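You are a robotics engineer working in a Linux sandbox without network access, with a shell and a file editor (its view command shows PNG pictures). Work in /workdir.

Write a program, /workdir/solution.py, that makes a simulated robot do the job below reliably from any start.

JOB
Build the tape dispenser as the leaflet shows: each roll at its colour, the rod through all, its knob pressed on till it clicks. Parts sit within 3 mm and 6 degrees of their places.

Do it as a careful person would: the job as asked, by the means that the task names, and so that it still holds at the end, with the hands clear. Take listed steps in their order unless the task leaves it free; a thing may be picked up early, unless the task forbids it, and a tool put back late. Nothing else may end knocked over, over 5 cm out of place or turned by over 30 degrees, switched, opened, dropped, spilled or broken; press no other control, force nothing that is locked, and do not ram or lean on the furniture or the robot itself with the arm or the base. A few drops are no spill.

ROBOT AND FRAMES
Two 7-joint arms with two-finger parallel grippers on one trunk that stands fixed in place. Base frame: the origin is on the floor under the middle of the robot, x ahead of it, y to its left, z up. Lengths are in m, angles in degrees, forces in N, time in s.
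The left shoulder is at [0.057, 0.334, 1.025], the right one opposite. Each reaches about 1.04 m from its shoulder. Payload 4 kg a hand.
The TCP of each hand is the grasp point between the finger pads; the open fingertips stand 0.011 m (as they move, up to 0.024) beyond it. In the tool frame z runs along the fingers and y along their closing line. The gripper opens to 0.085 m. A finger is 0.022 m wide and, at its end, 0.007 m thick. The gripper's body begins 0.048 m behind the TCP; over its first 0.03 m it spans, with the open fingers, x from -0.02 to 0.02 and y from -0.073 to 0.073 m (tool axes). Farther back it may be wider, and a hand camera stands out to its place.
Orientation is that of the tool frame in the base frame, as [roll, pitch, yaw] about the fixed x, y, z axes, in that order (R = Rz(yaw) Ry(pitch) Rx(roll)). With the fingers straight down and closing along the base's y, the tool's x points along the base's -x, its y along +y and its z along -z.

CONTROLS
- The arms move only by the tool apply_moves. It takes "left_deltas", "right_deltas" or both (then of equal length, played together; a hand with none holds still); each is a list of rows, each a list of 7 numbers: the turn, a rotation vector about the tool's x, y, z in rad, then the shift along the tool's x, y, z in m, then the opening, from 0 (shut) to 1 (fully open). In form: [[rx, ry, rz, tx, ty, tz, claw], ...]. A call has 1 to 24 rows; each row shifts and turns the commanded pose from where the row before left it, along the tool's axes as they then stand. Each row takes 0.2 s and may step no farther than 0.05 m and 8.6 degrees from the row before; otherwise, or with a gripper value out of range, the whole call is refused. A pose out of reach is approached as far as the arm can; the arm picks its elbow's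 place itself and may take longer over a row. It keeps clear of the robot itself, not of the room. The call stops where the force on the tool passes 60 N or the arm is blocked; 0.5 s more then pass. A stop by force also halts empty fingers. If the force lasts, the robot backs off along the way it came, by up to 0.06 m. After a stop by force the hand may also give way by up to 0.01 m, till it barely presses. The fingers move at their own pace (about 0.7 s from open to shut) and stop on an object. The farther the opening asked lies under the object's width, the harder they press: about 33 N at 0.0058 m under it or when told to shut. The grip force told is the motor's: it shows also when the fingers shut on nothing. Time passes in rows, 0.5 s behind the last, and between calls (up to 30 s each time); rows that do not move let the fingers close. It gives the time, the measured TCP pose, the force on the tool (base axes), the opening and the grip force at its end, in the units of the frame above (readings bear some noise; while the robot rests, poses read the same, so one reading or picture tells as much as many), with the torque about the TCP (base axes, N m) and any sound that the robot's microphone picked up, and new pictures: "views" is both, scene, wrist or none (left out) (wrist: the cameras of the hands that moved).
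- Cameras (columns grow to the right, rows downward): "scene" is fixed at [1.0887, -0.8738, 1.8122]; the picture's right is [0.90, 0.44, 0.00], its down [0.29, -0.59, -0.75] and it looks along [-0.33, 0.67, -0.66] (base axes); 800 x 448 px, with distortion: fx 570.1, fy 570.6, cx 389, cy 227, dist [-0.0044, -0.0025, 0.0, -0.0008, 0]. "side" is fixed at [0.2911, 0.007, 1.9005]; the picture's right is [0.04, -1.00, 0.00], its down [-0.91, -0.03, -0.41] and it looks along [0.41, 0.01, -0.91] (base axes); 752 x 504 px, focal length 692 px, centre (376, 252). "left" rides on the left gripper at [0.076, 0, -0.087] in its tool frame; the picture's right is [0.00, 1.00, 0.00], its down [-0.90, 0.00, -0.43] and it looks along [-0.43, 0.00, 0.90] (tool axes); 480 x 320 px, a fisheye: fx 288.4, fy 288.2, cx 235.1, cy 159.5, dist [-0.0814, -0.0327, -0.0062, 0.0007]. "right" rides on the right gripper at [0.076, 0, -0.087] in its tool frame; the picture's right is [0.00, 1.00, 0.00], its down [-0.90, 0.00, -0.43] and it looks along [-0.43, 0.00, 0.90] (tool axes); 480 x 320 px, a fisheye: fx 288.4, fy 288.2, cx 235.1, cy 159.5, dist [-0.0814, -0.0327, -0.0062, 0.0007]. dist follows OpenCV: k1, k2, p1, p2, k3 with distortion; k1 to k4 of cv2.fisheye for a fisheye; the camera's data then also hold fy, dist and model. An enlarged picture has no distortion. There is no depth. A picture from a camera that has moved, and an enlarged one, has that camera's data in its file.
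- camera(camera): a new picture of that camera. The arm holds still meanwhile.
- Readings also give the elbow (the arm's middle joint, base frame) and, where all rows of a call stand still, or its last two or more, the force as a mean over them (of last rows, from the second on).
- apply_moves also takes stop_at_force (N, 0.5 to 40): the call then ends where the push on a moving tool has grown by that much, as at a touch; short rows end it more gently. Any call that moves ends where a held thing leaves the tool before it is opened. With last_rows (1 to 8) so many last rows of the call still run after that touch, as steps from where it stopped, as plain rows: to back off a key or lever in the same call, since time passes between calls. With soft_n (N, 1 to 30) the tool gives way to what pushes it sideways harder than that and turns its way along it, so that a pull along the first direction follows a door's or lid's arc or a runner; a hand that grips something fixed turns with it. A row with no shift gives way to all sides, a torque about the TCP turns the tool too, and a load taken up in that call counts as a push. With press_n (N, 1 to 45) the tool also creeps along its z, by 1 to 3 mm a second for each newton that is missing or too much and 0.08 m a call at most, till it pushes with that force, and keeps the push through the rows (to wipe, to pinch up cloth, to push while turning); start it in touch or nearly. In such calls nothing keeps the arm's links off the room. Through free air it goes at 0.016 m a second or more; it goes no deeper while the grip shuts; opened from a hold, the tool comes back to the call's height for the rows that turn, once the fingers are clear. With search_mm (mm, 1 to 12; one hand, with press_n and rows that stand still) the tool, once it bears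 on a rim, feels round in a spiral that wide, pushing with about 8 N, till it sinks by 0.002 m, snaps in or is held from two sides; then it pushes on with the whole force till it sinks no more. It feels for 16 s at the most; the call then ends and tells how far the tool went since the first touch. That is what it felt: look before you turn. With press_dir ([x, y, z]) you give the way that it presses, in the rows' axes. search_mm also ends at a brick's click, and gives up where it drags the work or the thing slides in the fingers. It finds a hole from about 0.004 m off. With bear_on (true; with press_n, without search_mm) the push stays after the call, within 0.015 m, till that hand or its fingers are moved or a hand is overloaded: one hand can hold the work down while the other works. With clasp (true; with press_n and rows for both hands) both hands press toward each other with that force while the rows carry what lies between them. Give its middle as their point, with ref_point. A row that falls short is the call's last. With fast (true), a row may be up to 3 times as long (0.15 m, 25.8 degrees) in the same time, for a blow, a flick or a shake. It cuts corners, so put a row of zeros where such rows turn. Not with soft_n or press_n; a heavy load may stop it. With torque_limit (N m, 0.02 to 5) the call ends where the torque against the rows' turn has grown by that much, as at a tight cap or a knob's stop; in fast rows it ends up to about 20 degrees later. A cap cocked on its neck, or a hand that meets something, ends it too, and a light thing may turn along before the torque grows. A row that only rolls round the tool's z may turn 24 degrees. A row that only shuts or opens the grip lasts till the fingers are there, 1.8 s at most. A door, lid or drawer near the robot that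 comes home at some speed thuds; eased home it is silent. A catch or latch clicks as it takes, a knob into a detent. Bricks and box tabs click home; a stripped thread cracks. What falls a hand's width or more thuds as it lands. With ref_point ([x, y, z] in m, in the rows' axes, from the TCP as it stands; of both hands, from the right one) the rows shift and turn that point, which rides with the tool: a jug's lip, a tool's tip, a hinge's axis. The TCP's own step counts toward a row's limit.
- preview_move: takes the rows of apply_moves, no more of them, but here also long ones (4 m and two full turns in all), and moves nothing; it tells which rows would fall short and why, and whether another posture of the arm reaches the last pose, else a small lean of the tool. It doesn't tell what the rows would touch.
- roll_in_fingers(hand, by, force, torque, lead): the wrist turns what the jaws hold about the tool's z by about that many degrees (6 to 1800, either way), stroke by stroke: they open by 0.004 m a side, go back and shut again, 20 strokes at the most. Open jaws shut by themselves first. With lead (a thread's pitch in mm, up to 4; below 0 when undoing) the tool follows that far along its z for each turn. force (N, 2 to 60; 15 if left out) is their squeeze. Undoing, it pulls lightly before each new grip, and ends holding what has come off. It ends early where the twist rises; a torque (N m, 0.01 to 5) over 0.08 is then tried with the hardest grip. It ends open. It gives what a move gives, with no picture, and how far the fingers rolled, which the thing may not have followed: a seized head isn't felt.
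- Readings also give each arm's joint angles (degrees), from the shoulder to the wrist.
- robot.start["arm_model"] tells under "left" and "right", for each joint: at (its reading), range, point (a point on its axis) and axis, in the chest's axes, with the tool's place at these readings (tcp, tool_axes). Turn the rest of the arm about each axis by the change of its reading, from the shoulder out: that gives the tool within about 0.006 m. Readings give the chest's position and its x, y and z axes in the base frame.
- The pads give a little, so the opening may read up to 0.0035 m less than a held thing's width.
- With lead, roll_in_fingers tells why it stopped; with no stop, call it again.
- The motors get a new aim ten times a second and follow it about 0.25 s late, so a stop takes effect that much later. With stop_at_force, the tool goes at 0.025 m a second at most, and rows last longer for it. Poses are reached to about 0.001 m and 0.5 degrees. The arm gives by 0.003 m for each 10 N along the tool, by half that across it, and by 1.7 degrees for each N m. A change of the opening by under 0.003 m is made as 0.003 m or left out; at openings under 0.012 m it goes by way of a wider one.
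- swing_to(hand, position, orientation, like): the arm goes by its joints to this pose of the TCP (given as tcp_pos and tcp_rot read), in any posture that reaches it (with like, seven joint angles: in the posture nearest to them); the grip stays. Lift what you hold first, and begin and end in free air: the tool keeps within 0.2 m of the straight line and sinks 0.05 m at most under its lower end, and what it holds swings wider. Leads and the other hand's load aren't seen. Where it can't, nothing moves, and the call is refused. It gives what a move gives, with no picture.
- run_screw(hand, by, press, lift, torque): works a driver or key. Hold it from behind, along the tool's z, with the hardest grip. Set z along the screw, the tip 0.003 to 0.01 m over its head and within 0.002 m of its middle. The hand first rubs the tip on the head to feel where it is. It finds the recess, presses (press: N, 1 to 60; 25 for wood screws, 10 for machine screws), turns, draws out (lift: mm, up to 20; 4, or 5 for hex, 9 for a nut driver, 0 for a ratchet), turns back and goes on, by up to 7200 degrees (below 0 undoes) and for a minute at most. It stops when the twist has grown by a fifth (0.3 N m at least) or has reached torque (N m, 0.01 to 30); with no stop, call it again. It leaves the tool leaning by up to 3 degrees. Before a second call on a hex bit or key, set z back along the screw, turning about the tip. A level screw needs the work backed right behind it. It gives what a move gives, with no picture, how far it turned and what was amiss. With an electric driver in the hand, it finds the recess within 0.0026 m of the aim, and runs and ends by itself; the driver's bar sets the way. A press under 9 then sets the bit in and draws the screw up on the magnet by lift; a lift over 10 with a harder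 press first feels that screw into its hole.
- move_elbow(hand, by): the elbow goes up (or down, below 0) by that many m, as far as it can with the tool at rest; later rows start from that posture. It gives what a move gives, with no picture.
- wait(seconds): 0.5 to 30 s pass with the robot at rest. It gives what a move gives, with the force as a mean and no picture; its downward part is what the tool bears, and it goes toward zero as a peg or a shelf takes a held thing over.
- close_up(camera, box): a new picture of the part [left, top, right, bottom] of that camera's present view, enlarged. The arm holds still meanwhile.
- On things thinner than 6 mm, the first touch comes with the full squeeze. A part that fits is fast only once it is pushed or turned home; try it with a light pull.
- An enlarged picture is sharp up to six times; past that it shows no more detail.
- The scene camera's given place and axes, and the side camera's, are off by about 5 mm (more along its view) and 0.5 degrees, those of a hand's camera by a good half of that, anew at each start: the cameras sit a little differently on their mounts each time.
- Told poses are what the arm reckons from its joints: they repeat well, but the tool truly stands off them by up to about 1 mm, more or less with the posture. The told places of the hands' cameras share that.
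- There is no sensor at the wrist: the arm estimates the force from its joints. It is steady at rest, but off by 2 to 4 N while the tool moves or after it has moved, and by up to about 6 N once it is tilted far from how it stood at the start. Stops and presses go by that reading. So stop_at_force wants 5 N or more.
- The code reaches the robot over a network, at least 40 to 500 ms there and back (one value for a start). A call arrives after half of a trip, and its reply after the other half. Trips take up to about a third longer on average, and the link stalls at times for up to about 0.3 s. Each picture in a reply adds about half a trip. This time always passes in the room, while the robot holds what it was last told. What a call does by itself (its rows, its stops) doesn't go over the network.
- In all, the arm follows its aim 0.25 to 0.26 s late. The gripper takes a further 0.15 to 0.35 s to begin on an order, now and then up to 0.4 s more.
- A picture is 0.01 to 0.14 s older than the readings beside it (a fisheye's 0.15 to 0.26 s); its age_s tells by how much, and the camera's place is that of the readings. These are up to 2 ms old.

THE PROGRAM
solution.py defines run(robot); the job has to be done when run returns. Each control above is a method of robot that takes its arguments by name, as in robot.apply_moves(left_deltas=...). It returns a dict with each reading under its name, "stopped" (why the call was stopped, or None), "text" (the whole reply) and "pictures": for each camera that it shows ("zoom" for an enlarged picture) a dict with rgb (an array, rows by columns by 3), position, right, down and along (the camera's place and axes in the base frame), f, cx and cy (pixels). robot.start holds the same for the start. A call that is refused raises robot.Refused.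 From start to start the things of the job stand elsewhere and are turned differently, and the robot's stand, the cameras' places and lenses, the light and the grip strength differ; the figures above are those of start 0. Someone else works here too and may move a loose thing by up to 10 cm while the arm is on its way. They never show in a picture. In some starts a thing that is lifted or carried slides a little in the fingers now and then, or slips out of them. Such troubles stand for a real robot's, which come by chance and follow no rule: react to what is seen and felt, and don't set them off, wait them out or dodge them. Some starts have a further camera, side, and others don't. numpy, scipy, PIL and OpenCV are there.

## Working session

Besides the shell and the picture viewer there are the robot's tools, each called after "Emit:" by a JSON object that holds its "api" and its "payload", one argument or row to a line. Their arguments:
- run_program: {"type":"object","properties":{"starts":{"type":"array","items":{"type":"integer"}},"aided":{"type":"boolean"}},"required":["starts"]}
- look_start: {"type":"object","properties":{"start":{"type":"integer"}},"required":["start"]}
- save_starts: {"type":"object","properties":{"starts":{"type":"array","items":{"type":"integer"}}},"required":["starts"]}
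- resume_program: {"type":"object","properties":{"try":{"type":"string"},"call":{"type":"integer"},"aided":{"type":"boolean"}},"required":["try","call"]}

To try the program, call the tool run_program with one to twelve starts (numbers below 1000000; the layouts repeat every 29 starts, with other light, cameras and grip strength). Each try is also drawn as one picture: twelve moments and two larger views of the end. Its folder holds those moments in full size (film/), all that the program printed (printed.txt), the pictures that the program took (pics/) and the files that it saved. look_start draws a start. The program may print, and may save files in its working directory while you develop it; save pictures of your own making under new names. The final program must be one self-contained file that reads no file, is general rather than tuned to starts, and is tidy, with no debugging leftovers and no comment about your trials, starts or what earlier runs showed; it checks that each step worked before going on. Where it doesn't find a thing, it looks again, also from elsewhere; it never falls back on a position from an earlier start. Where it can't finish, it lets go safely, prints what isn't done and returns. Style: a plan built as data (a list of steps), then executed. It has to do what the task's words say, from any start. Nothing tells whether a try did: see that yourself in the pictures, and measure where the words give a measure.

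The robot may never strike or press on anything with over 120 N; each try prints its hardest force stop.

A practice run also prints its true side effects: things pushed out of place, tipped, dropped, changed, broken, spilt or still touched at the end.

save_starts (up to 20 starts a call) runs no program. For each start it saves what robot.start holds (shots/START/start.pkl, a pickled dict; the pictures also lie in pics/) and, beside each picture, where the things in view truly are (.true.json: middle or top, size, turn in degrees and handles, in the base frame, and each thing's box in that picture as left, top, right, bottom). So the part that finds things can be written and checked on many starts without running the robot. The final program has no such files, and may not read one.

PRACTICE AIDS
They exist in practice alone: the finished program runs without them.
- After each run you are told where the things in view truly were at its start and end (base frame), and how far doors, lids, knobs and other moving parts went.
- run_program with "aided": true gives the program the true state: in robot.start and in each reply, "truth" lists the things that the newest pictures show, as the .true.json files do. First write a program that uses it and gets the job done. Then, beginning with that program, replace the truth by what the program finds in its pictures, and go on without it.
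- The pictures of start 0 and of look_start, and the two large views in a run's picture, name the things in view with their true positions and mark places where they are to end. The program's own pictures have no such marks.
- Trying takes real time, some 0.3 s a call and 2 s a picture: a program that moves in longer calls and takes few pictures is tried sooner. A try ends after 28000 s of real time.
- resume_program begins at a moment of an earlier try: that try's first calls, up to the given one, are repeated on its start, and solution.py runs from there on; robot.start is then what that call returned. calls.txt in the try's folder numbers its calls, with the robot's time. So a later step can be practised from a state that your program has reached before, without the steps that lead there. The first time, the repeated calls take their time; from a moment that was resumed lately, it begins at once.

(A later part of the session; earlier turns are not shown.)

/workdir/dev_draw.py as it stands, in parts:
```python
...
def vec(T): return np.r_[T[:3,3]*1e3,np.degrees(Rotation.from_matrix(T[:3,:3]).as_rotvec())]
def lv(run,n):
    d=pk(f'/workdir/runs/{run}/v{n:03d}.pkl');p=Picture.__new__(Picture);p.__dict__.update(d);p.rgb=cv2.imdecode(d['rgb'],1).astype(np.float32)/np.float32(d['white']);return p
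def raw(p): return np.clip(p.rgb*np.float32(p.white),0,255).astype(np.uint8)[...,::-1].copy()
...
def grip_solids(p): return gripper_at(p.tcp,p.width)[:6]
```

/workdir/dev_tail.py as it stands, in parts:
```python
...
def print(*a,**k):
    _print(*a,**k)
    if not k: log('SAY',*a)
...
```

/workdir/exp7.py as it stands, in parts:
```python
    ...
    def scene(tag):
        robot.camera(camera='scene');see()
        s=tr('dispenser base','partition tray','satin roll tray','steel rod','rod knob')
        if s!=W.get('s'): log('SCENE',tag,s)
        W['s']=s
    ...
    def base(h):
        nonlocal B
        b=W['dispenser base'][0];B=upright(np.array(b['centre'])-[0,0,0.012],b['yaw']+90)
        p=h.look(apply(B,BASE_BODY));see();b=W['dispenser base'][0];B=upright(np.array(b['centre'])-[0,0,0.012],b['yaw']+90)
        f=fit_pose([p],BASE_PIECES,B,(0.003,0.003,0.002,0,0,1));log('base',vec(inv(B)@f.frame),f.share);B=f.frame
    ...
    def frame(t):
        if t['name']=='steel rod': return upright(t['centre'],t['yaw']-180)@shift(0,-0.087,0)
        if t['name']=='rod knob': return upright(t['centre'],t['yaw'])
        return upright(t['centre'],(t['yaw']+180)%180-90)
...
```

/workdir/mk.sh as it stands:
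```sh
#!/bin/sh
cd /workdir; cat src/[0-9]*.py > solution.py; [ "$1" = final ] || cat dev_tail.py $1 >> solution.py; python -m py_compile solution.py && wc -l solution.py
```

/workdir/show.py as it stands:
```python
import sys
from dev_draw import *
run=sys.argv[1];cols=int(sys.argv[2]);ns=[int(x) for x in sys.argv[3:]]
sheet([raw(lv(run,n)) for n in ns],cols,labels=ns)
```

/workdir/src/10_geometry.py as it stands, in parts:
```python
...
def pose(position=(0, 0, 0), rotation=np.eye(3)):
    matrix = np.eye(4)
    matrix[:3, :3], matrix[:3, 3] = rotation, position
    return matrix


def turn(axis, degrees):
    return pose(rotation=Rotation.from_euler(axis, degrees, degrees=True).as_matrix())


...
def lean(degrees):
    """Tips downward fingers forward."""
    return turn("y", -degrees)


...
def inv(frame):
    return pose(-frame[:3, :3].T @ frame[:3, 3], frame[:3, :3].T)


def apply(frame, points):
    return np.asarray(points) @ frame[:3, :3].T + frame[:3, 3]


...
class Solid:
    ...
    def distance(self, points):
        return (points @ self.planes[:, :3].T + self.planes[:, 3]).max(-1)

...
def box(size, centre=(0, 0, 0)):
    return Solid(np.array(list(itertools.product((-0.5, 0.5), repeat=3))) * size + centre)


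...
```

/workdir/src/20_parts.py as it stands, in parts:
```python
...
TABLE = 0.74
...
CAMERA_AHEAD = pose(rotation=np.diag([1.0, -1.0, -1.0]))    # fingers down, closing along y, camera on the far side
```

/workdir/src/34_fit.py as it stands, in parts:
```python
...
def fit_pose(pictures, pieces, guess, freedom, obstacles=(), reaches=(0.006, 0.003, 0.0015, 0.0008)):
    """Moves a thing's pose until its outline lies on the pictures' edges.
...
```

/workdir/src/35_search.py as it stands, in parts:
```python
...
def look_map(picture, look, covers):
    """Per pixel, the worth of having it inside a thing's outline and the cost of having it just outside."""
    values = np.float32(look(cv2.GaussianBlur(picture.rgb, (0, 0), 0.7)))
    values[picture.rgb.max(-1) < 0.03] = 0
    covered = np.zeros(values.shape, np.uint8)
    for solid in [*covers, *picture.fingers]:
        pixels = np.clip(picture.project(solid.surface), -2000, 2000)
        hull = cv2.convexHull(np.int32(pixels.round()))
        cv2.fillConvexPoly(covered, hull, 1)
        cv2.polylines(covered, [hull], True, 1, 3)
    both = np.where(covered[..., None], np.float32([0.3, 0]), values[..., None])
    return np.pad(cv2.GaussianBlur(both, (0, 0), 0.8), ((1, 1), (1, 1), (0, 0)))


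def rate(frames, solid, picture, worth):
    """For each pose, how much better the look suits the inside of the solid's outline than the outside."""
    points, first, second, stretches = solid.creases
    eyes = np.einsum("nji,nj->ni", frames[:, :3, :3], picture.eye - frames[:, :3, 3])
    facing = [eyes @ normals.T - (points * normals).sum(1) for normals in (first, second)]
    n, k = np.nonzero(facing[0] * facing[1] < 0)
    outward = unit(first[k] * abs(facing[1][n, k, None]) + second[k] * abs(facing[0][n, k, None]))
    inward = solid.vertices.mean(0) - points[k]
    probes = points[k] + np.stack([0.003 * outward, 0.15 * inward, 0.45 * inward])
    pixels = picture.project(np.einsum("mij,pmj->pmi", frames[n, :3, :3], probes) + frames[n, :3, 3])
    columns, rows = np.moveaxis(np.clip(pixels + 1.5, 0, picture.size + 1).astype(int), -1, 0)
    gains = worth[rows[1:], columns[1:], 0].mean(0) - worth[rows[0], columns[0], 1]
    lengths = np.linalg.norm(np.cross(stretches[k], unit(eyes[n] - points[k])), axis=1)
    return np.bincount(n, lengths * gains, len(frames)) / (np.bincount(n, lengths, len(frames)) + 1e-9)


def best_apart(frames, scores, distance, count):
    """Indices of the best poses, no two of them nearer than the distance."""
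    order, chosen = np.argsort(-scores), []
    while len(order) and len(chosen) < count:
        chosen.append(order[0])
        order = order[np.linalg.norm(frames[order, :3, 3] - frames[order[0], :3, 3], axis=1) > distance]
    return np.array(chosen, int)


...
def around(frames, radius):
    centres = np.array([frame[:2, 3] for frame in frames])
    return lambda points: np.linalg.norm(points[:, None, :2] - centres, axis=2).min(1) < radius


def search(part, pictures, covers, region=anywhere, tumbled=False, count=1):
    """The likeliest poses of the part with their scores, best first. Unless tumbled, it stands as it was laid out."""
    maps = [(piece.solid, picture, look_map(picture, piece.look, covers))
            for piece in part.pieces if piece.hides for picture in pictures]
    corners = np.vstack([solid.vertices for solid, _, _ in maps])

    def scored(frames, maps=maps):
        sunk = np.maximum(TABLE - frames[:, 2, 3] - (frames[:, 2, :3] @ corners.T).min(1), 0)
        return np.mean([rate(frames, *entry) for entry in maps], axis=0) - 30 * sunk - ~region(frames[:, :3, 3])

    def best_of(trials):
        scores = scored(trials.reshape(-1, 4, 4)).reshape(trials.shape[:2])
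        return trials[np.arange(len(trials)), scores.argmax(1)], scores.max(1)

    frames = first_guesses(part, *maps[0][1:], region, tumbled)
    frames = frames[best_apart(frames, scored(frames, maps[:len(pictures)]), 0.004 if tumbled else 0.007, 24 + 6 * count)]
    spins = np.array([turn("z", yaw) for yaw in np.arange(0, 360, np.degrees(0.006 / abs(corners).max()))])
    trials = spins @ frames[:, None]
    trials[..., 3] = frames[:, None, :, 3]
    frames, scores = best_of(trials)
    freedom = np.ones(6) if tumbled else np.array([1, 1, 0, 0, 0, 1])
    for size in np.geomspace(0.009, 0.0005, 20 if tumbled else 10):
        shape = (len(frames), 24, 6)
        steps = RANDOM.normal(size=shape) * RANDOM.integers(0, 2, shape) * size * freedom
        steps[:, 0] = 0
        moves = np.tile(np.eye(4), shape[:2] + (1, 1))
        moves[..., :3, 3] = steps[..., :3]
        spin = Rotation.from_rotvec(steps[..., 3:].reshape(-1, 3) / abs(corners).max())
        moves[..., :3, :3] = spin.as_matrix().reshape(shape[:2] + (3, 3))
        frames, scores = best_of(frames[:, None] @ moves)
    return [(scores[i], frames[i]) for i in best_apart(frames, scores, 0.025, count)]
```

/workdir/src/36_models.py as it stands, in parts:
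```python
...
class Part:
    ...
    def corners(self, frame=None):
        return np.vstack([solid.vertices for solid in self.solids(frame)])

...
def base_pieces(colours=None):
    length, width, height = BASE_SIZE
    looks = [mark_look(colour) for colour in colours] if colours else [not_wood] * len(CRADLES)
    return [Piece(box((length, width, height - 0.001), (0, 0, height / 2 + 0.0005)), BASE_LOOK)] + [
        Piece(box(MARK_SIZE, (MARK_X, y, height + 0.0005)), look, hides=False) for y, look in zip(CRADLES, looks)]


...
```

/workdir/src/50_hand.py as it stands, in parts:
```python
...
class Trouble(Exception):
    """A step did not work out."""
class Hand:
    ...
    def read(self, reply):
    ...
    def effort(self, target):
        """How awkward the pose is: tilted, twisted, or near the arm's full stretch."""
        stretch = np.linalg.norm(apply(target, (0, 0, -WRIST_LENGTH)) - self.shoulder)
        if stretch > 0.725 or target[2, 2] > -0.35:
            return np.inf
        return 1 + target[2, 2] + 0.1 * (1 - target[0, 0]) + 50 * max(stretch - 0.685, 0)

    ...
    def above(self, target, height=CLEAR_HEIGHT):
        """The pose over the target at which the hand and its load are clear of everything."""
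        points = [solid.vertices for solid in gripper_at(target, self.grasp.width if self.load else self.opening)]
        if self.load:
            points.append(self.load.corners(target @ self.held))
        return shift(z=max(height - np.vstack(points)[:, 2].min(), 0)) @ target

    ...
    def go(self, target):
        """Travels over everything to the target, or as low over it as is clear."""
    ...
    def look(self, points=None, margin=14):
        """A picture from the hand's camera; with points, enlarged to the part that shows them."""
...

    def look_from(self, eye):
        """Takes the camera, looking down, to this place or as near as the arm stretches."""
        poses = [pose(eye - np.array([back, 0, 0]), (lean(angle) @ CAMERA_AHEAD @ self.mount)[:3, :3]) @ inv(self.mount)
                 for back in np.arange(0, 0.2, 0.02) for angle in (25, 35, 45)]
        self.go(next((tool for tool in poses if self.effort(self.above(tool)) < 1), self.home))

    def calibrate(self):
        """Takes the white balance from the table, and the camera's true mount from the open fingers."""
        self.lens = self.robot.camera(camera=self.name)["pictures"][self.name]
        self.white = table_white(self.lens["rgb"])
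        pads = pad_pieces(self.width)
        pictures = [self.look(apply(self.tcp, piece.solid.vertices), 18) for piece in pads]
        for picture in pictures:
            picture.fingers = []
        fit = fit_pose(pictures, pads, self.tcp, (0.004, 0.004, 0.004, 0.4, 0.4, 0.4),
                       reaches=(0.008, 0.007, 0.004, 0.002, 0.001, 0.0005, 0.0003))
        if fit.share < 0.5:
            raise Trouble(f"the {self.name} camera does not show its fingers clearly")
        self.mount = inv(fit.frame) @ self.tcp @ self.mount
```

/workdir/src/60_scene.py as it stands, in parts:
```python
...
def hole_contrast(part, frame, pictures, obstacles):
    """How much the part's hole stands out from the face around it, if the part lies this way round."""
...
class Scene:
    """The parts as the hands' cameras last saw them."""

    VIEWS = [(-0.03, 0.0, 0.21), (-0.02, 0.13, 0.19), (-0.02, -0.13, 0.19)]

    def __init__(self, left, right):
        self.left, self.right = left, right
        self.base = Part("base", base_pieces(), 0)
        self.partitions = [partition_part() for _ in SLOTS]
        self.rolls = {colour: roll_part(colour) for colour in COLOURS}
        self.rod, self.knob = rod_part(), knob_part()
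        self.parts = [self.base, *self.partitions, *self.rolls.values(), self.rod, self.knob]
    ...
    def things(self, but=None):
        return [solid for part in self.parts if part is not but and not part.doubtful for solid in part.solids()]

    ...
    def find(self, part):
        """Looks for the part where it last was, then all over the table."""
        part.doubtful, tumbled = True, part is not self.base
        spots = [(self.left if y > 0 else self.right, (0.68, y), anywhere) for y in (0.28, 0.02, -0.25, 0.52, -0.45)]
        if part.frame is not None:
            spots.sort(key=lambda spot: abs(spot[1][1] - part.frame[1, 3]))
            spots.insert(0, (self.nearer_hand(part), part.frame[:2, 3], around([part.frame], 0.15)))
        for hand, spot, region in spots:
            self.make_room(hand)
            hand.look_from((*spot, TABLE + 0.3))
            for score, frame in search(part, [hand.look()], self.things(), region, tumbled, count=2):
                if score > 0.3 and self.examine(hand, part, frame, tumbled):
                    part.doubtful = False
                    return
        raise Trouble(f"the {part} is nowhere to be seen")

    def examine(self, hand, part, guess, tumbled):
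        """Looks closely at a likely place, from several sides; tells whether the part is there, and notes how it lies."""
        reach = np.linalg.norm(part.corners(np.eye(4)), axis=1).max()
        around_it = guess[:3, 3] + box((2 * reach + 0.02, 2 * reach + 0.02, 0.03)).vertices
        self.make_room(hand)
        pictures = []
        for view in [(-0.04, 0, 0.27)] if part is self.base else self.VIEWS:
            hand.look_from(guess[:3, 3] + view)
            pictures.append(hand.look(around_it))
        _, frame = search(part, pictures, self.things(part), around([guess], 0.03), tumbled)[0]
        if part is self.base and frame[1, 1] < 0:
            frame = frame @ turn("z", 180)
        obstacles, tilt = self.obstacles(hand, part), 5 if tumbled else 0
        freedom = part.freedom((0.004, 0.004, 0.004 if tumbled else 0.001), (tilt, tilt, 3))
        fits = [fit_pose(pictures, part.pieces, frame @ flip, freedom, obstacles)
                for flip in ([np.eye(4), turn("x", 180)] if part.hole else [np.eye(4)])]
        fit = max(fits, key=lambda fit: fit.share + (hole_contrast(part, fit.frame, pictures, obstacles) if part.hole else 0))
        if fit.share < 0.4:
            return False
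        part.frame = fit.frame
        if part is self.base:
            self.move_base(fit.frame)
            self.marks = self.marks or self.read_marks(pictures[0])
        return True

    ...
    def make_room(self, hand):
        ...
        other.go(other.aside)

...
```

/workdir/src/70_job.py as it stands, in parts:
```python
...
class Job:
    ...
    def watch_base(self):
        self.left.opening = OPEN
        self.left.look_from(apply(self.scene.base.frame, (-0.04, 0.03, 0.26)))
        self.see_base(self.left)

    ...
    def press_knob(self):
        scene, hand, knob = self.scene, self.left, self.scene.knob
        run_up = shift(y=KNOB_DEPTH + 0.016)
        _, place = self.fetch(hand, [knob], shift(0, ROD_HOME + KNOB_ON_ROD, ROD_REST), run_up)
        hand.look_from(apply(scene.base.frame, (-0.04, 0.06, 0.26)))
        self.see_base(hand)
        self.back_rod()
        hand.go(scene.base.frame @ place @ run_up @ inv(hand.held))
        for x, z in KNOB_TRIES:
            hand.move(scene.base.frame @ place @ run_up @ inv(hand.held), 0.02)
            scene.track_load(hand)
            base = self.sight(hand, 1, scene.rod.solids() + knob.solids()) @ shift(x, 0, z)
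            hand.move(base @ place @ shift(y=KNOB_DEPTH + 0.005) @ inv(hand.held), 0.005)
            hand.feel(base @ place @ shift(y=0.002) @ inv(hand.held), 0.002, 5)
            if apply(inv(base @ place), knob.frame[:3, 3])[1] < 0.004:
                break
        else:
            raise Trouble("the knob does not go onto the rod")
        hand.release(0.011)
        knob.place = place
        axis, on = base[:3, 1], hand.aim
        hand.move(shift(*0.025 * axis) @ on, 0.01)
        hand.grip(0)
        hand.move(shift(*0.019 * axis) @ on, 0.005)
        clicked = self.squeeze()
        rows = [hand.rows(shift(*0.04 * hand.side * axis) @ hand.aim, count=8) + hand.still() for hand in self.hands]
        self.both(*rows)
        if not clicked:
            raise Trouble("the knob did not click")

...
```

```bash
cd /workdir; grep -v "^    #" runs/014_start2/log.txt | head -34 | cut -c1-190; python show.py 014_start2 4 7 8 9 10 11 12 13 14;python -c "
import cv2;i=cv2.imread('tmp/a.png');print(i.shape);cv2.imwrite('tmp/a.png',cv2.convertScaleAbs(cv2.resize(i,None,fx=1300/i.shape[1],fy=1300/i.shape[1],interpolation=cv2.INTER_AREA),alpha=1.3))"
```

```text
STEP #0 find the parts
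  #5 f1 v[1, 2] look_around pads 0.84/82 d [-3.3 -2.7  1.1 -0.   0.1  0.4] 
  #10 f2 v[3, 4] look_around pads 0.82/80 d [-2.3 -1.2  7.8  0.  -0.3 -0.1] 
  #12 search v[5] base 0.6s 0.67 [778  94 740   0   0   5] err [ 3.  -1.4  0. ] y|
  #12 search v[5] partition 0.8s 0.82 [704 386 771   0   0  -2] err [2.9 1.7 0. ] yaw | 0.82 [706 424 771   0   0  -1] err [2.8 1.9 0. ] yaw |
  #12 search v[5] knob 0.6s 0.74 [609 324 755   0   0 179] err [2.6 0.1 0. ] yaw |
  #12 search v[6] red roll 0.5s 0.74 [707 -80 772   0   0  12] err [-0.4 -0.2  0. ] y|
  #12 search v[6] yellow roll 0.5s 0.85 [ 740 -281  772    0    0 -172] err [-1.  -0.4  0. ] y|
  #12 search v[6] green roll 0.5s 0.70 [ 724 -180  772    0    0    7] err [-0.   0.6  0. ] y|
  #12 search v[6] blue roll 0.5s 0.72 [ 715 -131  772    0    0    7] err [-0.  -0.9  0. ] y|
  #12 search v[6] white roll 0.5s 0.39 [ 733 -230  772    0    0   12] err [0.5 1.3 0. ] yaw |
  #12 search v[6] rod 1.4s 0.55 [ 646 -293  758    0    0   10] err [-0.1 -0.2  0. ] y|
  #19 search v[7, 8, 9] knob 1.0s 0.82 [607 324 755   0   0  -6] err [ 0.8 -0.1  0. ] y|
  #19 f3 v[7, 8, 9] survey knob 0.79/172 d [-0.3 -0.6  0.3  0.   0.   2.9] err [ 0.4 -0.7  0.3] yaw 0.1 tilt 90
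  #19 f4 v[7, 8, 9] survey knob 0.60/131 d [-0.3  2.1 -0.2 -0.   0.  -2.7] err [ 0.3 -2.2  0.2] yaw -0.1 tilt 90
  hole 1.38
  hole 0.17
  #27 search v[10, 11, 12] rod 1.6s 0.52 [ 645 -293  758    0    0   10] err [-1.8 -0.8  0. ] y|
  #27 f5 v[10, 11, 12] survey rod 0.93/238 d [ 0.  -0.2 -0.6  0.   0.  -0.5] err [-0.9 -0.9 -0.6] yaw 0.8 tilt 90
  #30 search v[13] base 0.6s 0.74 [778  92 740   0   0   6] err [ 2.6 -3.4  0. ] y| 0.67 [774 123 740   0   0   6] err [-0.7 28.4  0. ] y|
  #33 search v[14] base 0.4s 0.72 [ 774  118  740    0    0 -175] err [-0.8 23.   0. ] y|
  #33 f6 v[14] find base 0.51/240 d [-1.2 -1.2  0.7  0.   0.   0.3] err [-1.9 21.7  0.7] yaw 0.3 tilt 0
SAY find the parts: the colour marks cannot be read
  #38 f7 v[15, 16] look_around pads 0.84/82 d [-0.  0.  0. -0.  0. -0.] 
  #43 f8 v[17, 18] look_around pads 0.84/81 d [-0. -0.  0.  0. -0. -0.] 
  #45 search v[19] base 0.5s 0.68 [777  93 740   0   0   5] err [ 2.5 -2.2  0. ] y|
  #45 search v[19] partition 0.7s 0.83 [705 425 771   0   0  -4] err [2.3 2.9 0. ] yaw | 0.80 [704 386 771   0   0 177] err [3.  1.6 0. ] yaw |
  #45 search v[19] knob 0.5s 0.69 [608 324 755   0   0   1] err [ 2.1 -0.   0. ] y|
  #45 search v[20] red roll 0.5s 0.74 [708 -79 772   0   0  10] err [0.7 0.7 0. ] yaw |
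  #45 search v[20] yellow roll 0.5s 0.84 [ 742 -280  772    0    0 -172] err [0.5 0.9 0. ] yaw |
  #45 search v[20] green roll 0.4s 0.70 [ 724 -179  772    0    0 -170] err [0.1 1.7 0. ] yaw |
  #45 search v[20] blue roll 0.4s 0.71 [ 716 -130  772    0    0 -172] err [ 0.8 -0.   0. ] y|
  #45 search v[20] white roll 0.5s 0.50 [ 734 -229  772    0    0   10] err [1.5 2.3 0. ] yaw |
  #45 search v[20] rod 1.2s 0.58 [ 647 -292  758    0    0   10] err [0.8 0.6 0. ] yaw |
(960, 1920, 3)
```

View /workdir/tmp/a.png

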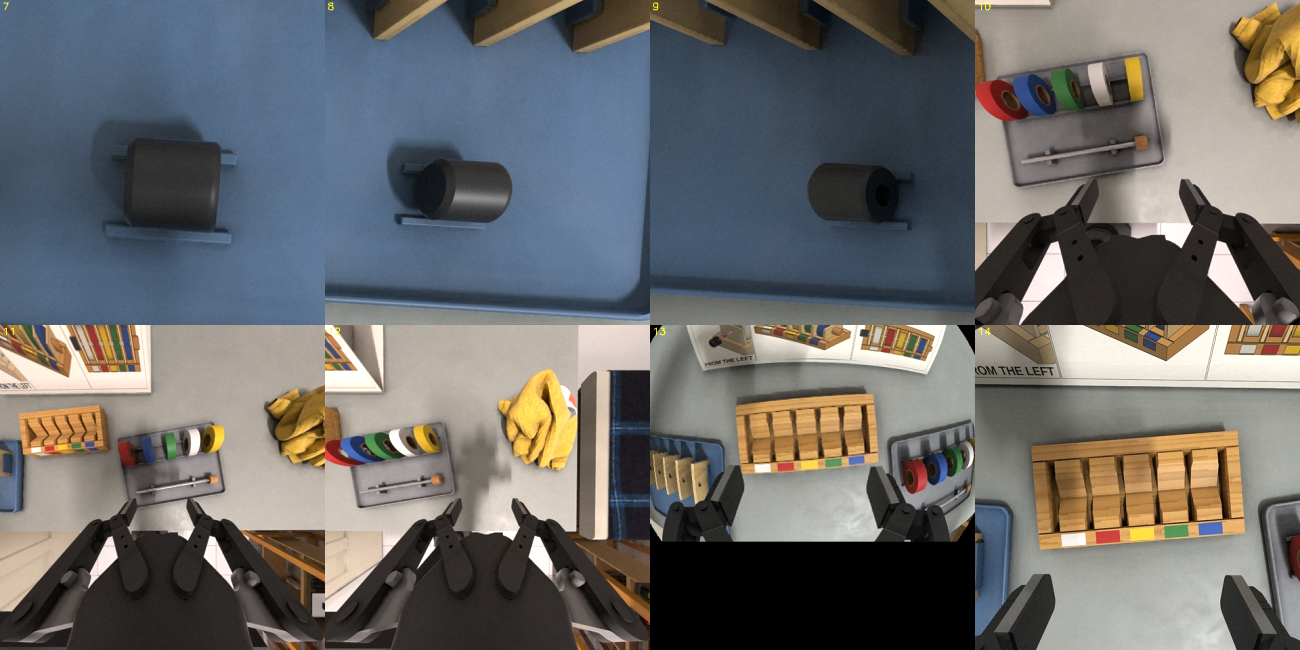

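```bash
cd /workdir; python - <<'E'
s=open('src/35_search.py').read()
s=s.replace('''    probes = points[k] + np.stack([0.003 * outward, 0.15 * inward, 0.45 * inward])
''','''    rim = np.minimum(0.004 / np.linalg.norm(inward, axis=1, keepdims=True), 0.2)
    probes = points[k] + np.stack([0.003 * outward, rim * inward, 2 * rim * inward, 0.45 * inward])
''')
s=s.replace('''def best_apart(frames, scores, distance, count):
    """Indices of the best poses, no two of them nearer than the distance."""''','''def best_apart(places, scores, distance, count):
    """Indices of the best places, no two of them nearer than the distance."""''').replace("np.linalg.norm(frames[order, :3, 3] - frames[order[0], :3, 3], axis=1)","np.linalg.norm(places[order] - places[order[0]], axis=1)")
s=s.replace('''    frames = frames[best_apart(frames, scored(frames, maps[:len(pictures)]), 0.004 if tumbled else 0.007, 24 + 6 * count)]
''','''    scores = scored(frames, maps[:len(pictures)])
    frames = frames[best_apart(frames[:, :3, 3], scores, 0.004 if tumbled else 0.007, 24 + 6 * count)]
''')
s=s.replace('''    return [(scores[i], frames[i]) for i in best_apart(frames, scores, 0.025, count)]''','''    middles = frames[:, :3] @ np.r_[corners.mean(0), 1]
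    return [(scores[i], frames[i]) for i in best_apart(middles, scores, apart, count)]''').replace("tumbled=False, count=1):","tumbled=False, count=1, apart=0.025):")
open('src/35_search.py','w').write(s)

s=open('src/50_hand.py').read()
a=s.index('    def look_from');b=s.index('    def calibrate')
s=s[:a]+'''    def face(self, point, view):
        """Takes the camera to this offset from the point, or as near to it as the arm stretches."""
        for back in np.arange(0, 0.3, 0.02):
            offset = np.subtract(view, (back, 0, 0))
            angle = np.clip(17 + np.degrees(np.arctan2(-offset[0], offset[2])), 20, 55)
            tool = pose(point + offset, (lean(angle) @ CAMERA_AHEAD @ self.mount)[:3, :3]) @ inv(self.mount)
            if self.effort(self.above(tool)) < 1:
                break
        self.go(tool)

'''+s[b:]
open('src/50_hand.py','w').write(s)

s=open('src/60_scene.py').read()
s=s.replace("VIEWS = [(-0.03, 0.0, 0.21), (-0.02, 0.13, 0.19), (-0.02, -0.13, 0.19)]","OVERHEAD = (-0.04, 0, 0.26)\n    ASLANT = [(-0.02, 0.13, 0.19), (-0.13, 0, 0.19), (-0.02, -0.13, 0.19)]")
s=s.replace("hand.look_from((*spot, TABLE + 0.3))","hand.face((*spot, TABLE), (-0.04, 0, 0.3))")
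a=s.index('        reach = np.linalg.norm(part.corners');b=s.index('        if fit.share < 0.4:\n            return False\n        part.frame = fit.frame\n        if part is')
s=s[:a]+'''        corners = part.corners(guess)
        middle, span = (corners.min(0) + corners.max(0)) / 2, np.ptp(corners, axis=0)
        self.make_room(hand)
        pictures = []
        for view in [self.OVERHEAD] + ([] if part is self.base else self.ASLANT):
            hand.face(middle, view)
            pictures.append(hand.look(box(np.maximum(span, 0.6 * span.max()) + 0.025, middle).vertices))
        obstacles, tilt = self.obstacles(hand, part), 5 if tumbled else 0
        freedom = part.freedom((0.004, 0.004, 0.004 if tumbled else 0.001), (tilt, tilt, 3))
        found = search(part, pictures, self.things(part), around([guess], 0.035), tumbled, count=3, apart=0.008)
        frames = [frame @ turn("z", 180) if part is self.base and frame[1, 1] < 0 else frame for _, frame in found]
        fit = max((fit_pose(pictures, part.pieces, frame, freedom, obstacles) for frame in frames),
                  key=lambda fit: fit.share * fit.count)
        if part.hole:
            fit = max(fit, fit_pose(pictures, part.pieces, fit.frame @ turn("x", 180), freedom, obstacles),
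                      key=lambda fit: fit.share + hole_contrast(part, fit.frame, pictures, obstacles))
'''+s[b:]
open('src/60_scene.py','w').write(s)
s=open('src/70_job.py').read()
s=s.replace("self.left.look_from(apply(self.scene.base.frame, (-0.04, 0.03, 0.26)))","self.left.face(apply(self.scene.base.frame, (0, 0.03, 0)), Scene.OVERHEAD)")
s=s.replace("hand.look_from(apply(scene.base.frame, (-0.04, 0.06, 0.26)))","hand.face(apply(scene.base.frame, (-0.03, 0.06, 0)), Scene.OVERHEAD)")
open('src/70_job.py','w').write(s)
s=open('dev_draw.py').read()
s=s.replace("/np.float32(d['white']);return p","/np.float32(d['white']);p.fingers=grip_solids(p);return p")
open('dev_draw.py','w').write(s)
E
sed -i 's/grip_solids([lr])+//g; s/grip_solids([lr])/[]/g' t_search.py
python t_search.py | sed 's/| P.*| K/| K/' | cut -c1-200; python - <<'E'
from dev_draw import *
p=lv('014_start2',14);b=Part('base',base_pieces(),0)
for k in range(3): print([(round(s,2),vec(F).round().tolist()) for s,F in search(b,[p],[],count=3,apart=0.008)])
E
./mk.sh
```

```text
[(np.float64(0.81), [775.0, 96.0, 740.0, 0.0, 0.0, 5.0]), (np.float64(0.59), [774.0, 118.0, 740.0, 0.0, 0.0, 6.0]), (np.float64(0.57), [784.0, 95.0, 740.0, -0.0, -0.0, -169.0])]
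[(np.float64(0.81), [776.0, 96.0, 740.0, -0.0, -0.0, -175.0]), (np.float64(0.59), [774.0, 118.0, 740.0, 0.0, 0.0, 6.0]), (np.float64(0.57), [786.0, 96.0, 740.0, 0.0, 0.0, 5.0])]
[(np.float64(0.81), [775.0, 97.0, 740.0, -0.0, -0.0, -175.0]), (np.float64(0.59), [774.0, 118.0, 740.0, -0.0, -0.0, -174.0]), (np.float64(0.57), [783.0, 95.0, 740.0, -0.0, -0.0, -169.0])]
1452 solution.pyTraceback (most recent call last):
  File "/workdir/t_search.py", line 8, in <module>
    b=base_part();res=search(b,[l],[],count=2);b.frame=res[0][1];o=[f'base {res[0][0]:.2f} {err(b.frame,T(l,"dispenser base"))} ({res[1][0]:.2f})']
      ^^^^^^^^^
NameError: name 'base_part' is not defined. Did you mean: 'best_apart'?
```

Emit:
{"api": "run_program", "payload": {
  "starts": [2],
  "aided": true
}}

```text
start 2: the program ran to its end; ended at 62 s after 39 calls; force stops 0; side effects: none; picture: runs/015_start2/film.png
truly, at the start (base frame, m): dispenser base middle [0.775, 0.095, 0.752], turned -85.0 degrees; partition middle [0.705, 0.46, 0.771], turned -93.0 degrees; partition middle [0.703, 0.422, 0.771], turned -93.0 degrees; partition middle [0.701, 0.384, 0.771], turned -93.0 degrees; partition middle [0.699, 0.346, 0.771], turned -93.0 degrees; partition middle [0.697, 0.308, 0.771], turned -93.0 degrees; partition middle [0.695, 0.27, 0.771], turned -93.0 degrees; satin roll middle [0.732, -0.231, 0.772], turned -81.0 degrees; satin roll middle [0.707, -0.08, 0.772], turned -81.0 degrees; satin roll middle [0.741, -0.281, 0.772], turned -81.0 degrees; satin roll middle [0.724, -0.181, 0.772], turned -81.0 degrees; satin roll middle [0.715, -0.13, 0.772], turned -81.0 degrees; steel rod middle [0.63, -0.197, 0.758], turned -171.0 degrees; rod knob middle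 [0.606, 0.324, 0.755], turned -3.0 degrees; satin roll tray middle [0.686, -0.187, 0.749], turned -81.0 degrees; partition tray middle [0.665, 0.367, 0.748], turned -93.0 degrees
truly, at the end (base frame, m): dispenser base middle [0.775, 0.095, 0.752], turned -85.0 degrees; partition middle [0.705, 0.46, 0.771], turned -93.0 degrees; partition middle [0.703, 0.422, 0.771], turned -93.0 degrees; partition middle [0.701, 0.384, 0.771], turned -93.0 degrees; partition middle [0.699, 0.346, 0.771], turned -93.0 degrees; partition middle [0.697, 0.308, 0.771], turned -93.0 degrees; partition middle [0.695, 0.27, 0.771], turned -93.0 degrees; satin roll middle [0.732, -0.231, 0.772], turned -81.0 degrees; satin roll middle [0.707, -0.08, 0.772], turned -81.0 degrees; satin roll middle [0.741, -0.281, 0.772], turned -81.0 degrees; satin roll middle [0.724, -0.181, 0.772], turned -81.0 degrees; satin roll middle [0.715, -0.13, 0.772], turned -81.0 degrees; steel rod middle [0.63, -0.197, 0.758], turned -171.0 degrees; rod knob middle [0.606, 0.324, 0.755], turned -3.0 degrees; partition tray middle [0.665, 0.367, 0.748], turned -93.0 degrees; yellow t-shirt middle [0.778, -0.556, 0.77], its own corners (two of the hem, then the upper outer ends) [[0.767, -0.524, 0.749], [0.76, -0.55, 0.741], [0.692, -0.614, 0.741], [0.878, -0.529, 0.742]], the middle of its top edge [0.795, -0.6, 0.742], 21% lying open
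find the parts: the left hand did not get where it was sent
find the parts: the left hand did not get where it was sent
Not done: find the parts; partition into slot 1; partition into slot 2; partition into slot 3; partition into slot 4; partition into slot 5; partition into slot 6; roll onto mark 1; roll onto mark 2; roll onto mark 3; roll onto mark 4; roll onto mark 5; rod through all; knob on till it clicks; check the dispenser
```

```bash
cd /workdir; grep -v search runs/015_start2/log.txt | sed -n 8,17p | cut -c1-260; sed -i "s/b=base_part()/b=Part('base',base_pieces(),0)/" t_search.py; python t_search.py | cut -c1-300
```

```text
    #13 t29.3 apply r p [ 479.5 -460.4 1029.2] F [1.7, 0.3, 2.3] w 0.0851 q [-22   4   3 111 -15  43  34]
    #14 t30.9 apply l p [535.8 326.  902. ] F [-2.5, -0.2, -0.4] w 0.0851 q [ -1  19  -2 121   3  14  -3]
    #16 t32.6 apply l p [549.7 456.7 838. ] F [-1.8, -0.2, 0.3] w 0.0851 q [-30  32 -15 116   4  11  15]
    #18 t34.5 apply l p [511.1 358.2 838.5] F [-1.0, 1.1, -1.6] w 0.0851 q [-26  37 -26 145 -11 -44  22]
    #19 t35.4 apply l p [510.8 357.5 838.4] F [-2.3, 1.3, -2.3] w 0.0851 q [-32  40 -34 145 -17 -46  30]
SAY find the parts: the left hand did not get where it was sent
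    #20 t40.4 swing l p [ 600.1  300.1 1000. ] F [-0.7, 1.0, -1.2] w 0.0851 q [ 4 18  0 99  3 38 -6]
    #21 t41.4 apply l p [ 600.1  300.2 1000.2] F [-0.5, 0.9, -1.2] w 0.0851 q [ 4 18  0 99  3 38 -6]
  #24 f3 v[9, 10] look_around pads 0.86/84 d [-0.   0.   0.  -0.   0.1 -0. ] 
    #25 t44.6 swing r p [ 600.2 -300.   999.9] F [1.2, -0.6, 1.2] w 0.0851 q [ 5 18  1 99  2 38 -6]
1 8s base 0.74 3.2/-0 (0.50) | P 0.79:4.6/1 0.78:4.8/-0 0.76:3.6/1 0.74:3.6/2 0.73:3.1/-0 0.71:6.3/0 0.42:28.4/89 | K 0.77 3.2/88 (0.50) | b 0.74 0.4/-3 (0.74) | g 0.77 0.4/-1 (0.35) | y 0.76 2.7/3 (0.42) | r 0.72 0.5/-0 (0.32) | w 0.33 2.5/6 (0.30) | rod 0.58 1.4/1 (0.54)
2 8s base 0.71 2.1/1 (0.53) | P 0.80:4.3/0 0.79:3.2/0 0.75:2.9/1 0.74:2.8/0 0.73:3.9/-2 0.72:1.8/-1 0.38:29.7/90 | K 0.78 2.9/-87 (0.56) | b 0.71 0.9/-2 (0.71) | g 0.70 0.6/-5 (0.70) | y 0.84 0.5/1 (0.46) | r 0.76 1.1/3 (0.27) | w 0.39 2.5/3 (0.27) | rod 0.54 0.9/1 (0.47)
3 8s base 0.77 1.5/0 (0.51) | P 0.83:4.9/-1 0.81:3.3/-2 0.79:3.3/-2 0.78:4.4/-0 0.76:1.7/-1 0.75:0.3/-1 | K 0.74 1.0/-3 (0.61) | b 0.73 3.3/-1 (0.01) | g 0.72 2.6/-6 (0.72) | y 0.84 0.8/3 (0.44) | r 0.75 2.8/-4 (0.34) | w 0.33 0.6/2 (0.30) | rod 0.56 1.7/-1 (0.49)
4 8s base 0.68 2.2/-1 (0.51) | P 0.85:1.9/0 0.80:0.3/-1 0.79:1.3/-1 0.76:1.8/0 0.76:1.4/-2 0.73:2.4/2 0.24:25.1/-63 | K 0.64 1.5/83 (0.61) | b 0.68 1.5/2 (0.32) | g 0.91 1.2/3 (0.91) | y 0.73 1.4/-4 (0.40) | r 0.69 1.1/1 (0.69) | w 0.65 2.1/-2 (0.29) | rod 0.56 0.8/1 (0.53)
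5 7s base 0.67 1.9/-0 (0.48) | P 0.85:2.1/-0 0.80:3.1/-0 0.79:1.6/-1 0.79:1.3/-1 0.77:2.3/1 0.76:1.3/-1 | K 0.68 2.1/-9 (0.62) | b 0.74 3.4/2 (0.34) | g 0.91 2.3/1 (0.91) | y 0.73 2.1/-4 (0.43) | r 0.71 2.6/-1 (0.71) | w 0.58 3.2/-2 (0.26) | rod 0.58 2.7/1 (0.55)
6 8s base 0.69 2.7/0 (0.52) | P 0.81:3.7/0 0.81:1.9/-0 0.81:3.5/1 0.77:3.3/0 0.76:0.2/-2 0.74:1.7/-1 0.37:30.3/12 | K 0.74 0.4/-89 (0.60) | b 0.67 0.3/-4 (0.34) | g 0.75 2.6/2 (0.75) | y 0.79 0.4/-3 (0.32) | r 0.75 1.3/1 (0.26) | w 0.63 0.7/0 (0.26) | rod 0.55 0.2/0 (0.47)
7 7s base 0.65 1.3/-1 (0.51) | P 0.80:2.0/0 0.75:2.2/0 0.74:1.8/0 0.73:2.2/-1 0.72:2.5/-2 0.71:0.6/-1 0.26:28.2/81 | K 0.63 1.5/-1 (0.53) | b 0.67 3.9/3 (0.34) | g 0.88 2.5/2 (0.04) | y 0.59 1.2/-2 (0.37) | r 0.69 2.1/2 (0.69) | w 0.59 1.0/-1 (0.29) | rod 0.54 0.8/0 (0.54)
8 7s base 0.75 2.0/-0 (0.52) | P 0.80:4.3/2 0.76:3.5/-0 0.76:4.0/1 0.76:2.8/-0 0.74:3.5/-0 0.68:2.0/-2 | K 0.75 2.9/88 (0.55) | b 0.69 1.2/-8 (0.00) | g 0.70 0.6/-2 (0.70) | y 0.82 1.0/-6 (0.46) | r 0.74 1.0/1 (0.03) | w 0.44 1.1/3 (0.26) | rod 0.56 0.6/-0 (0.48)
```

```bash
cd /workdir; python - <<'E'
s=open('src/35_search.py').read()
s=s.replace("np.float32([0.3, 0])","np.float32([0.12, 0])")
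open('src/35_search.py','w').write(s)
s=open('src/50_hand.py').read()
s=s.replace("if stretch > 0.725 or target[2, 2] > -0.35:","if not 0.3 < stretch < 0.725 or target[2, 2] > -0.35:")
s=s.replace("for back in np.arange(0, 0.3, 0.02):","for back in sorted(np.arange(-0.2, 0.3, 0.02), key=abs):")
s=s.replace("17 + np.degrees(np.arctan2(-offset[0], offset[2])), 20, 55)","17 + np.degrees(np.arctan2(-offset[0], offset[2])), 0, 55)")
s=s.replace('''            if self.effort(self.above(tool)) < 1:
                break
        self.go(tool)
''','''            if self.effort(self.above(tool)) < 1:
                return self.go(tool)
        raise Trouble(f"the {self.name} hand cannot look there")
''')
open('src/50_hand.py','w').write(s)
E
python t_search.py | sed 's/| P.*| w/| w/'; ./mk.sh
```

```text
1 7s base 0.74 3.2/-0 (0.50) | w 0.33 2.7/6 (0.26) | rod 0.58 1.4/1 (0.51)
2 9s base 0.71 2.1/1 (0.53) | w 0.39 2.5/3 (0.25) | rod 0.54 1.1/1 (0.45)
3 10s base 0.77 1.3/0 (0.52) | w 0.33 0.2/2 (0.24) | rod 0.56 1.7/-1 (0.49)
4 12s base 0.68 1.9/-1 (0.52) | w 0.65 2.3/-2 (0.29) | rod 0.56 0.7/1 (0.52)
5 9s base 0.67 1.9/-0 (0.49) | w 0.58 3.3/-2 (0.26) | rod 0.58 2.7/1 (0.55)
6 10s base 0.69 2.7/0 (0.52) | w 0.63 0.7/0 (0.23) | rod 0.55 0.4/0 (0.47)
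7 9s base 0.65 1.4/-1 (0.50) | w 0.59 0.8/1 (0.28) | rod 0.54 0.7/1 (0.52)
8 9s base 0.76 2.0/-0 (0.52) | w 0.44 1.1/3 (0.23) | rod 0.56 0.7/-0 (0.47)
1452 solution.py
```

Emit:
{"api": "run_program", "payload": {
  "starts": [2],
  "aided": true
}}

```text
start 2: the program ran to its end; ended at 425 s after 308 calls; force stops 0; side effects: none; picture: runs/016_start2/film.png
truly, at the start (base frame, m): dispenser base middle [0.775, 0.095, 0.752], turned -85.0 degrees; partition middle [0.705, 0.46, 0.771], turned -93.0 degrees; partition middle [0.703, 0.422, 0.771], turned -93.0 degrees; partition middle [0.701, 0.384, 0.771], turned -93.0 degrees; partition middle [0.699, 0.346, 0.771], turned -93.0 degrees; partition middle [0.697, 0.308, 0.771], turned -93.0 degrees; partition middle [0.695, 0.27, 0.771], turned -93.0 degrees; satin roll middle [0.732, -0.231, 0.772], turned -81.0 degrees; satin roll middle [0.707, -0.08, 0.772], turned -81.0 degrees; satin roll middle [0.741, -0.281, 0.772], turned -81.0 degrees; satin roll middle [0.724, -0.181, 0.772], turned -81.0 degrees; satin roll middle [0.715, -0.13, 0.772], turned -81.0 degrees; steel rod middle [0.63, -0.197, 0.758], turned -171.0 degrees; rod knob middle [0.606, 0.324, 0.755], turned -3.0 degrees; satin roll tray middle [0.686, -0.187, 0.749], turned -81.0 degrees; partition tray middle [0.665, 0.367, 0.748], turned -93.0 degrees
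truly, at the end (base frame, m): dispenser base middle [0.779, 0.098, 0.752], turned -84.0 degrees; partition middle [0.788, 0.013, 0.775], turned -84.0 degrees; partition middle [0.784, 0.046, 0.775], turned -84.0 degrees; partition middle [0.781, 0.081, 0.775], turned -84.0 degrees; partition middle [0.778, 0.115, 0.775], turned -84.0 degrees; partition middle [0.774, 0.15, 0.775], turned -84.0 degrees; partition middle [0.77, 0.184, 0.775], turned -84.0 degrees; satin roll middle [0.772, 0.167, 0.782], turned -84.0 degrees; satin roll middle [0.775, 0.132, 0.782], turned -84.0 degrees; satin roll middle [0.779, 0.098, 0.782], turned -84.0 degrees; satin roll middle [0.783, 0.064, 0.782], turned -84.0 degrees; satin roll middle [0.786, 0.028, 0.782], turned -84.0 degrees; steel rod middle [0.778, 0.096, 0.785], turned -175.0 degrees; rod knob middle [0.769, 0.202, 0.785], turned 5.0 degrees; partition tray middle [0.665, 0.365, 0.748], turned -93.0 degrees; yellow t-shirt middle [0.778, -0.556, 0.77], its own corners (two of the hem, then the upper outer ends) [[0.767, -0.524, 0.749], [0.76, -0.55, 0.741], [0.692, -0.614, 0.741], [0.878, -0.529, 0.742]], the middle of its top edge [0.795, -0.6, 0.742], 21% lying open
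The dispenser is built.
```

```bash
cd /workdir; grep -v "^    #\|search\|STEP" runs/016_start2/log.txt | sed 's/  */ /g; s/\[ /[/g; s/ tilt.*//; s/-0\. /0 /g; s/ 0\. / 0 /g' | cut -c1-130 | sed -n '11,200p' | awk 'NR<22 || (NR>35 && NR<52) || NR>60'; grep -n "stopped" runs/016_start2/log.txt | cut -c1-170
```

```text
 #36 f9 v[16] examine base 0.47/155 d [-0.3 -1.8 -0.8 0 0. -0.1] err [-2.8 22.1 -0.8] yaw 0.2
 #36 f10 v[16] examine base 0.35/114 d [0.5 -1.6 -1.4 0 0. -2.4] err [14.3 1.6 -1.4] yaw 0.2
 #39 f11 v[17] pick_up partition 1.00/90 d [-1.4 -1. -0.8 -0.1 0 1.7] err [0. -1.2 -0.8] yaw 0.0
 #42 f12 v[18] pick_up partition 1.00/146 d [-0.1 0.5 0.4 0.1 -1.4 -0.1] err [-0.1 -0.7 -0.4] yaw -0.0
 #47 f13 v[19] track_load partition 0.96/85 d [-0.2 0 0.6 0 -0.6 0 ] err [0.3 -0.6 -0.5] yaw 0.1
 #48 f14 v[20] track_base base 0.91/389 d [1.2 -0.6 1.6 0 0. 0.1] err [0.6 -0.2 0.2] yaw 0.2
 #55 f15 v[21] lower_in partition 0.99/139 d [-0.6 0.1 -0.7 -0.2 -0.6 0.3] err [0.1 -0.7 -0.5] yaw -0.4
 #57 f16 v[22] pick_up partition 0.99/140 d [-1.6 -2.2 -0.9 -0.1 -0.1 -0.2] err [0.3 -1.6 -0.9] yaw -0.1
 #60 f17 v[23] pick_up partition 1.00/98 d [-1.1 0.9 -0.3 0.2 0.3 0.1] err [-0.7 -0.6 -1.3] yaw 0.0
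 #65 f18 v[24] track_load partition 0.99/88 d [-0.3 0 0.6 0 -0.6 0 ] err [-0.7 -0.7 -0.1] yaw 0.1
 #66 f19 v[25] track_base base 1.00/498 d [-0.3 0.4 -0.1 0 0. -0.1] err [0.2 -0.8 0.2] yaw 0.2
 #73 f20 v[26] lower_in partition 1.00/85 d [0.2 0.4 -0.8 -0.2 0 -0.1] err [-0.3 -0.6 -0.7] yaw 0.1
 #75 f21 v[27] pick_up partition 1.00/140 d [-2.5 -3.2 -0.8 0 -0.4 -0.6] err [0.1 -0.7 -0.8] yaw -0.0
 #78 f22 v[28] pick_up partition 0.99/106 d [-0.5 0.6 0.3 0.1 -0.4 0 ] err [-0.3 -0.1 -0.5] yaw -0.1
 #83 f23 v[29] track_load partition 0.98/87 d [0.5 -0.1 1.8 0 1.4 0.1] err [0.6 -0.7 0.7] yaw 0.2
 #84 f24 v[30] track_base base 0.98/472 d [0.2 0.1 0.4 0 0. 0 ] err [0.5 -0.7 0.5] yaw 0.1
 #91 f25 v[31] lower_in partition 0.94/131 d [-0.3 0.3 -1. 0.4 -1.4 0.1] err [0.6 -0.1 -0.5] yaw 0.2
 #93 f26 v[32] pick_up partition 0.99/89 d [-2.2 -4.5 -0.9 -0.1 0 0 ] err [0.2 -1.7 -0.9] yaw -0.0
 #96 f27 v[33] pick_up partition 0.95/139 d [-0.1 0.9 0.4 -0.2 -0.9 0.1] err [0.1 -0.8 -0.5] yaw 0.0
 #101 f28 v[34] track_load partition 0.98/86 d [-0.4 0 -0.2 0 -0.5 0.1] err [-0.4 -1.3 -0.1] yaw 0.1
 #102 f29 v[35] track_base base 0.96/467 d [0. -0.3 0 0 0. 0 ] err [0.5 -1. 0.5] yaw 0.2
 #160 f44 v[50] track_base base 0.97/369 d [-0.5 0 -0.3 0 0. -0.1] err [-0.1 -0.8 -0.1] yaw 0.1
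 #167 f45 v[51] lower_in roll 0.85/110 d [0. 0.2 -1.9 -0.2 0 0. ] err [-0.3 -0.4 -2. ] yaw 0.2
 #169 f46 v[52] pick_up roll 0.98/126 d [0. 0.1 -2.7 -0.1 0 0.6] err [-0.5 -0.3 -2.7] yaw 0.6
 #172 f47 v[53] pick_up roll 0.89/116 d [0. -0.1 0.4 0.1 0 -0.1] err [-0.5 -0.4 -2.3] yaw 0.5
 #177 f48 v[54] track_load roll 0.96/68 d [-0.2 -0.1 2.8 0 0 0 ] err [-0.1 0.2 0.1] yaw 0.1
 #178 f49 v[55] track_base base 0.93/397 d [0. 0 -0.1 0 0. 0 ] err [-0.1 -0.8 -0.2] yaw 0.1
 #185 f50 v[56] lower_in roll 0.96/124 d [-0.2 -0.4 -1.7 -0.3 0 0. ] err [-0.3 -0.7 -1.8] yaw 0.1
 #187 f51 v[57] pick_up roll 0.86/110 d [-0.4 -0.4 -2.5 -0.2 0 -0.5] err [-0.9 -0.4 -2.5] yaw 0.5
 #190 f52 v[58] pick_up roll 0.78/102 d [-0.1 -0.2 0.2 0.2 0 0.1] err [-0.9 -0.6 -2.3] yaw 0.6
 #195 f53 v[59] track_load roll 0.99/73 d [0.5 -0.2 2.3 0 0 0.1] err [-0.1 0 -1. ] yaw 0.5
 #196 f54 v[60] track_base base 0.85/350 d [0.2 0.5 -0.1 0 0. 0.1] err [0.1 -0.3 -0.3] yaw 0.2
 #203 f55 v[61] lower_in roll 0.86/111 d [-0.5 -0.2 -1.7 -0.1 0 -0.1] err [-0.5 -0.6 -1.9] yaw 0.1
 #205 f56 v[62] pick_up roll 0.88/112 d [0 -0.2 -3.1 0 0 1.8] err [-0.9 0.2 -3.1] yaw 0.6
 #208 f57 v[63] pick_up roll 0.90/117 d [0.5 0 0.8 0.1 0 0. ] err [-0.4 0.3 -2.3] yaw 0.6
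 #213 f58 v[64] track_load roll 0.77/58 d [0.2 0 0.7 0.1 0 0.2] err [-0.9 -0.5 -2.1] yaw -0.3
 #214 f59 v[65] track_base base 0.90/400 d [0 0.5 0.1 0 0. 0 ] err [0 0.2 -0.2] yaw 0.2
 #254 f69 v[75, 76] thread_rod rod 0.65/104 d [0. 1.6 0.4 0 0. 0.1] err [-0.4 1.3 -0.7] yaw -0.2
 #255 f70 v[77] aim_rod sight 0.80/79 d [-0.9 0.3 -2.4 0 0. 0 ] err [-0.2 0 -0.7] yaw 0.1
 #258 f71 v[78] track_base base 0.97/499 d [-0.4 -0.6 -0.9 0 0. 0 ] err [0.4 -0.9 0.8] yaw 0.0
 #260 f72 v[79] track_base base 0.97/502 d [0 0.1 0 0. 0 0. ] err [0.3 -0.7 0.8] yaw 0.0
 #262 f73 v[80] track_base base 0.97/504 d [0. 0 0. 0 0. 0.] err [0.3 -0.7 0.8] yaw 0.0
 #264 f74 v[81] track_base base 0.97/503 d [0.1 0.1 0 0 0. 0 ] err [0.4 -1.6 0.8] yaw 0.0
 #266 f75 v[82] track_base base 0.97/502 d [0 -0.1 0 0. 0 0 ] err [0.4 -1.7 0.8] yaw 0.0
 #268 f76 v[83] track_base base 0.97/494 d [0.3 0.6 0 0 0. -0.1] err [0.6 -1.1 0.8] yaw -0.1
 #274 f77 v[84] pick_up knob 0.68/39 d [-0.5 -1.4 -1.1 0.1 0 -1. ] err [0 -0.7 -1.2] yaw -0.7
 #277 f78 v[85] pick_up knob 0.72/39 d [0.4 0 1.2 -0.1 0 0.9] err [0.4 -0.7 0 ] yaw 0.2
 #282 f79 v[86] track_base base 0.89/379 d [0.1 0.7 -0.4 0 0. 0.1] err [0.7 -0.4 0.4] yaw -0.0
 #288 f80 v[87] track_load knob 0.93/51 d [0. -1.5 -0.2 0.5 0 0.3] err [0.1 -1.2 -0.5] yaw -7.6
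 #289 f81 v[88] press_knob sight 0.89/40 d [0.2 0.1 -0.4 0 0. 0 ] err [0.8 -0.3 0 ] yaw -0.0
 #306 f82 v[89] track_base base 0.97/476 d [3.5 1.3 0.2 0 0. 1.1] err [0.1 -0.8 0.5] yaw 0.0
SAY The dispenser is built.
```

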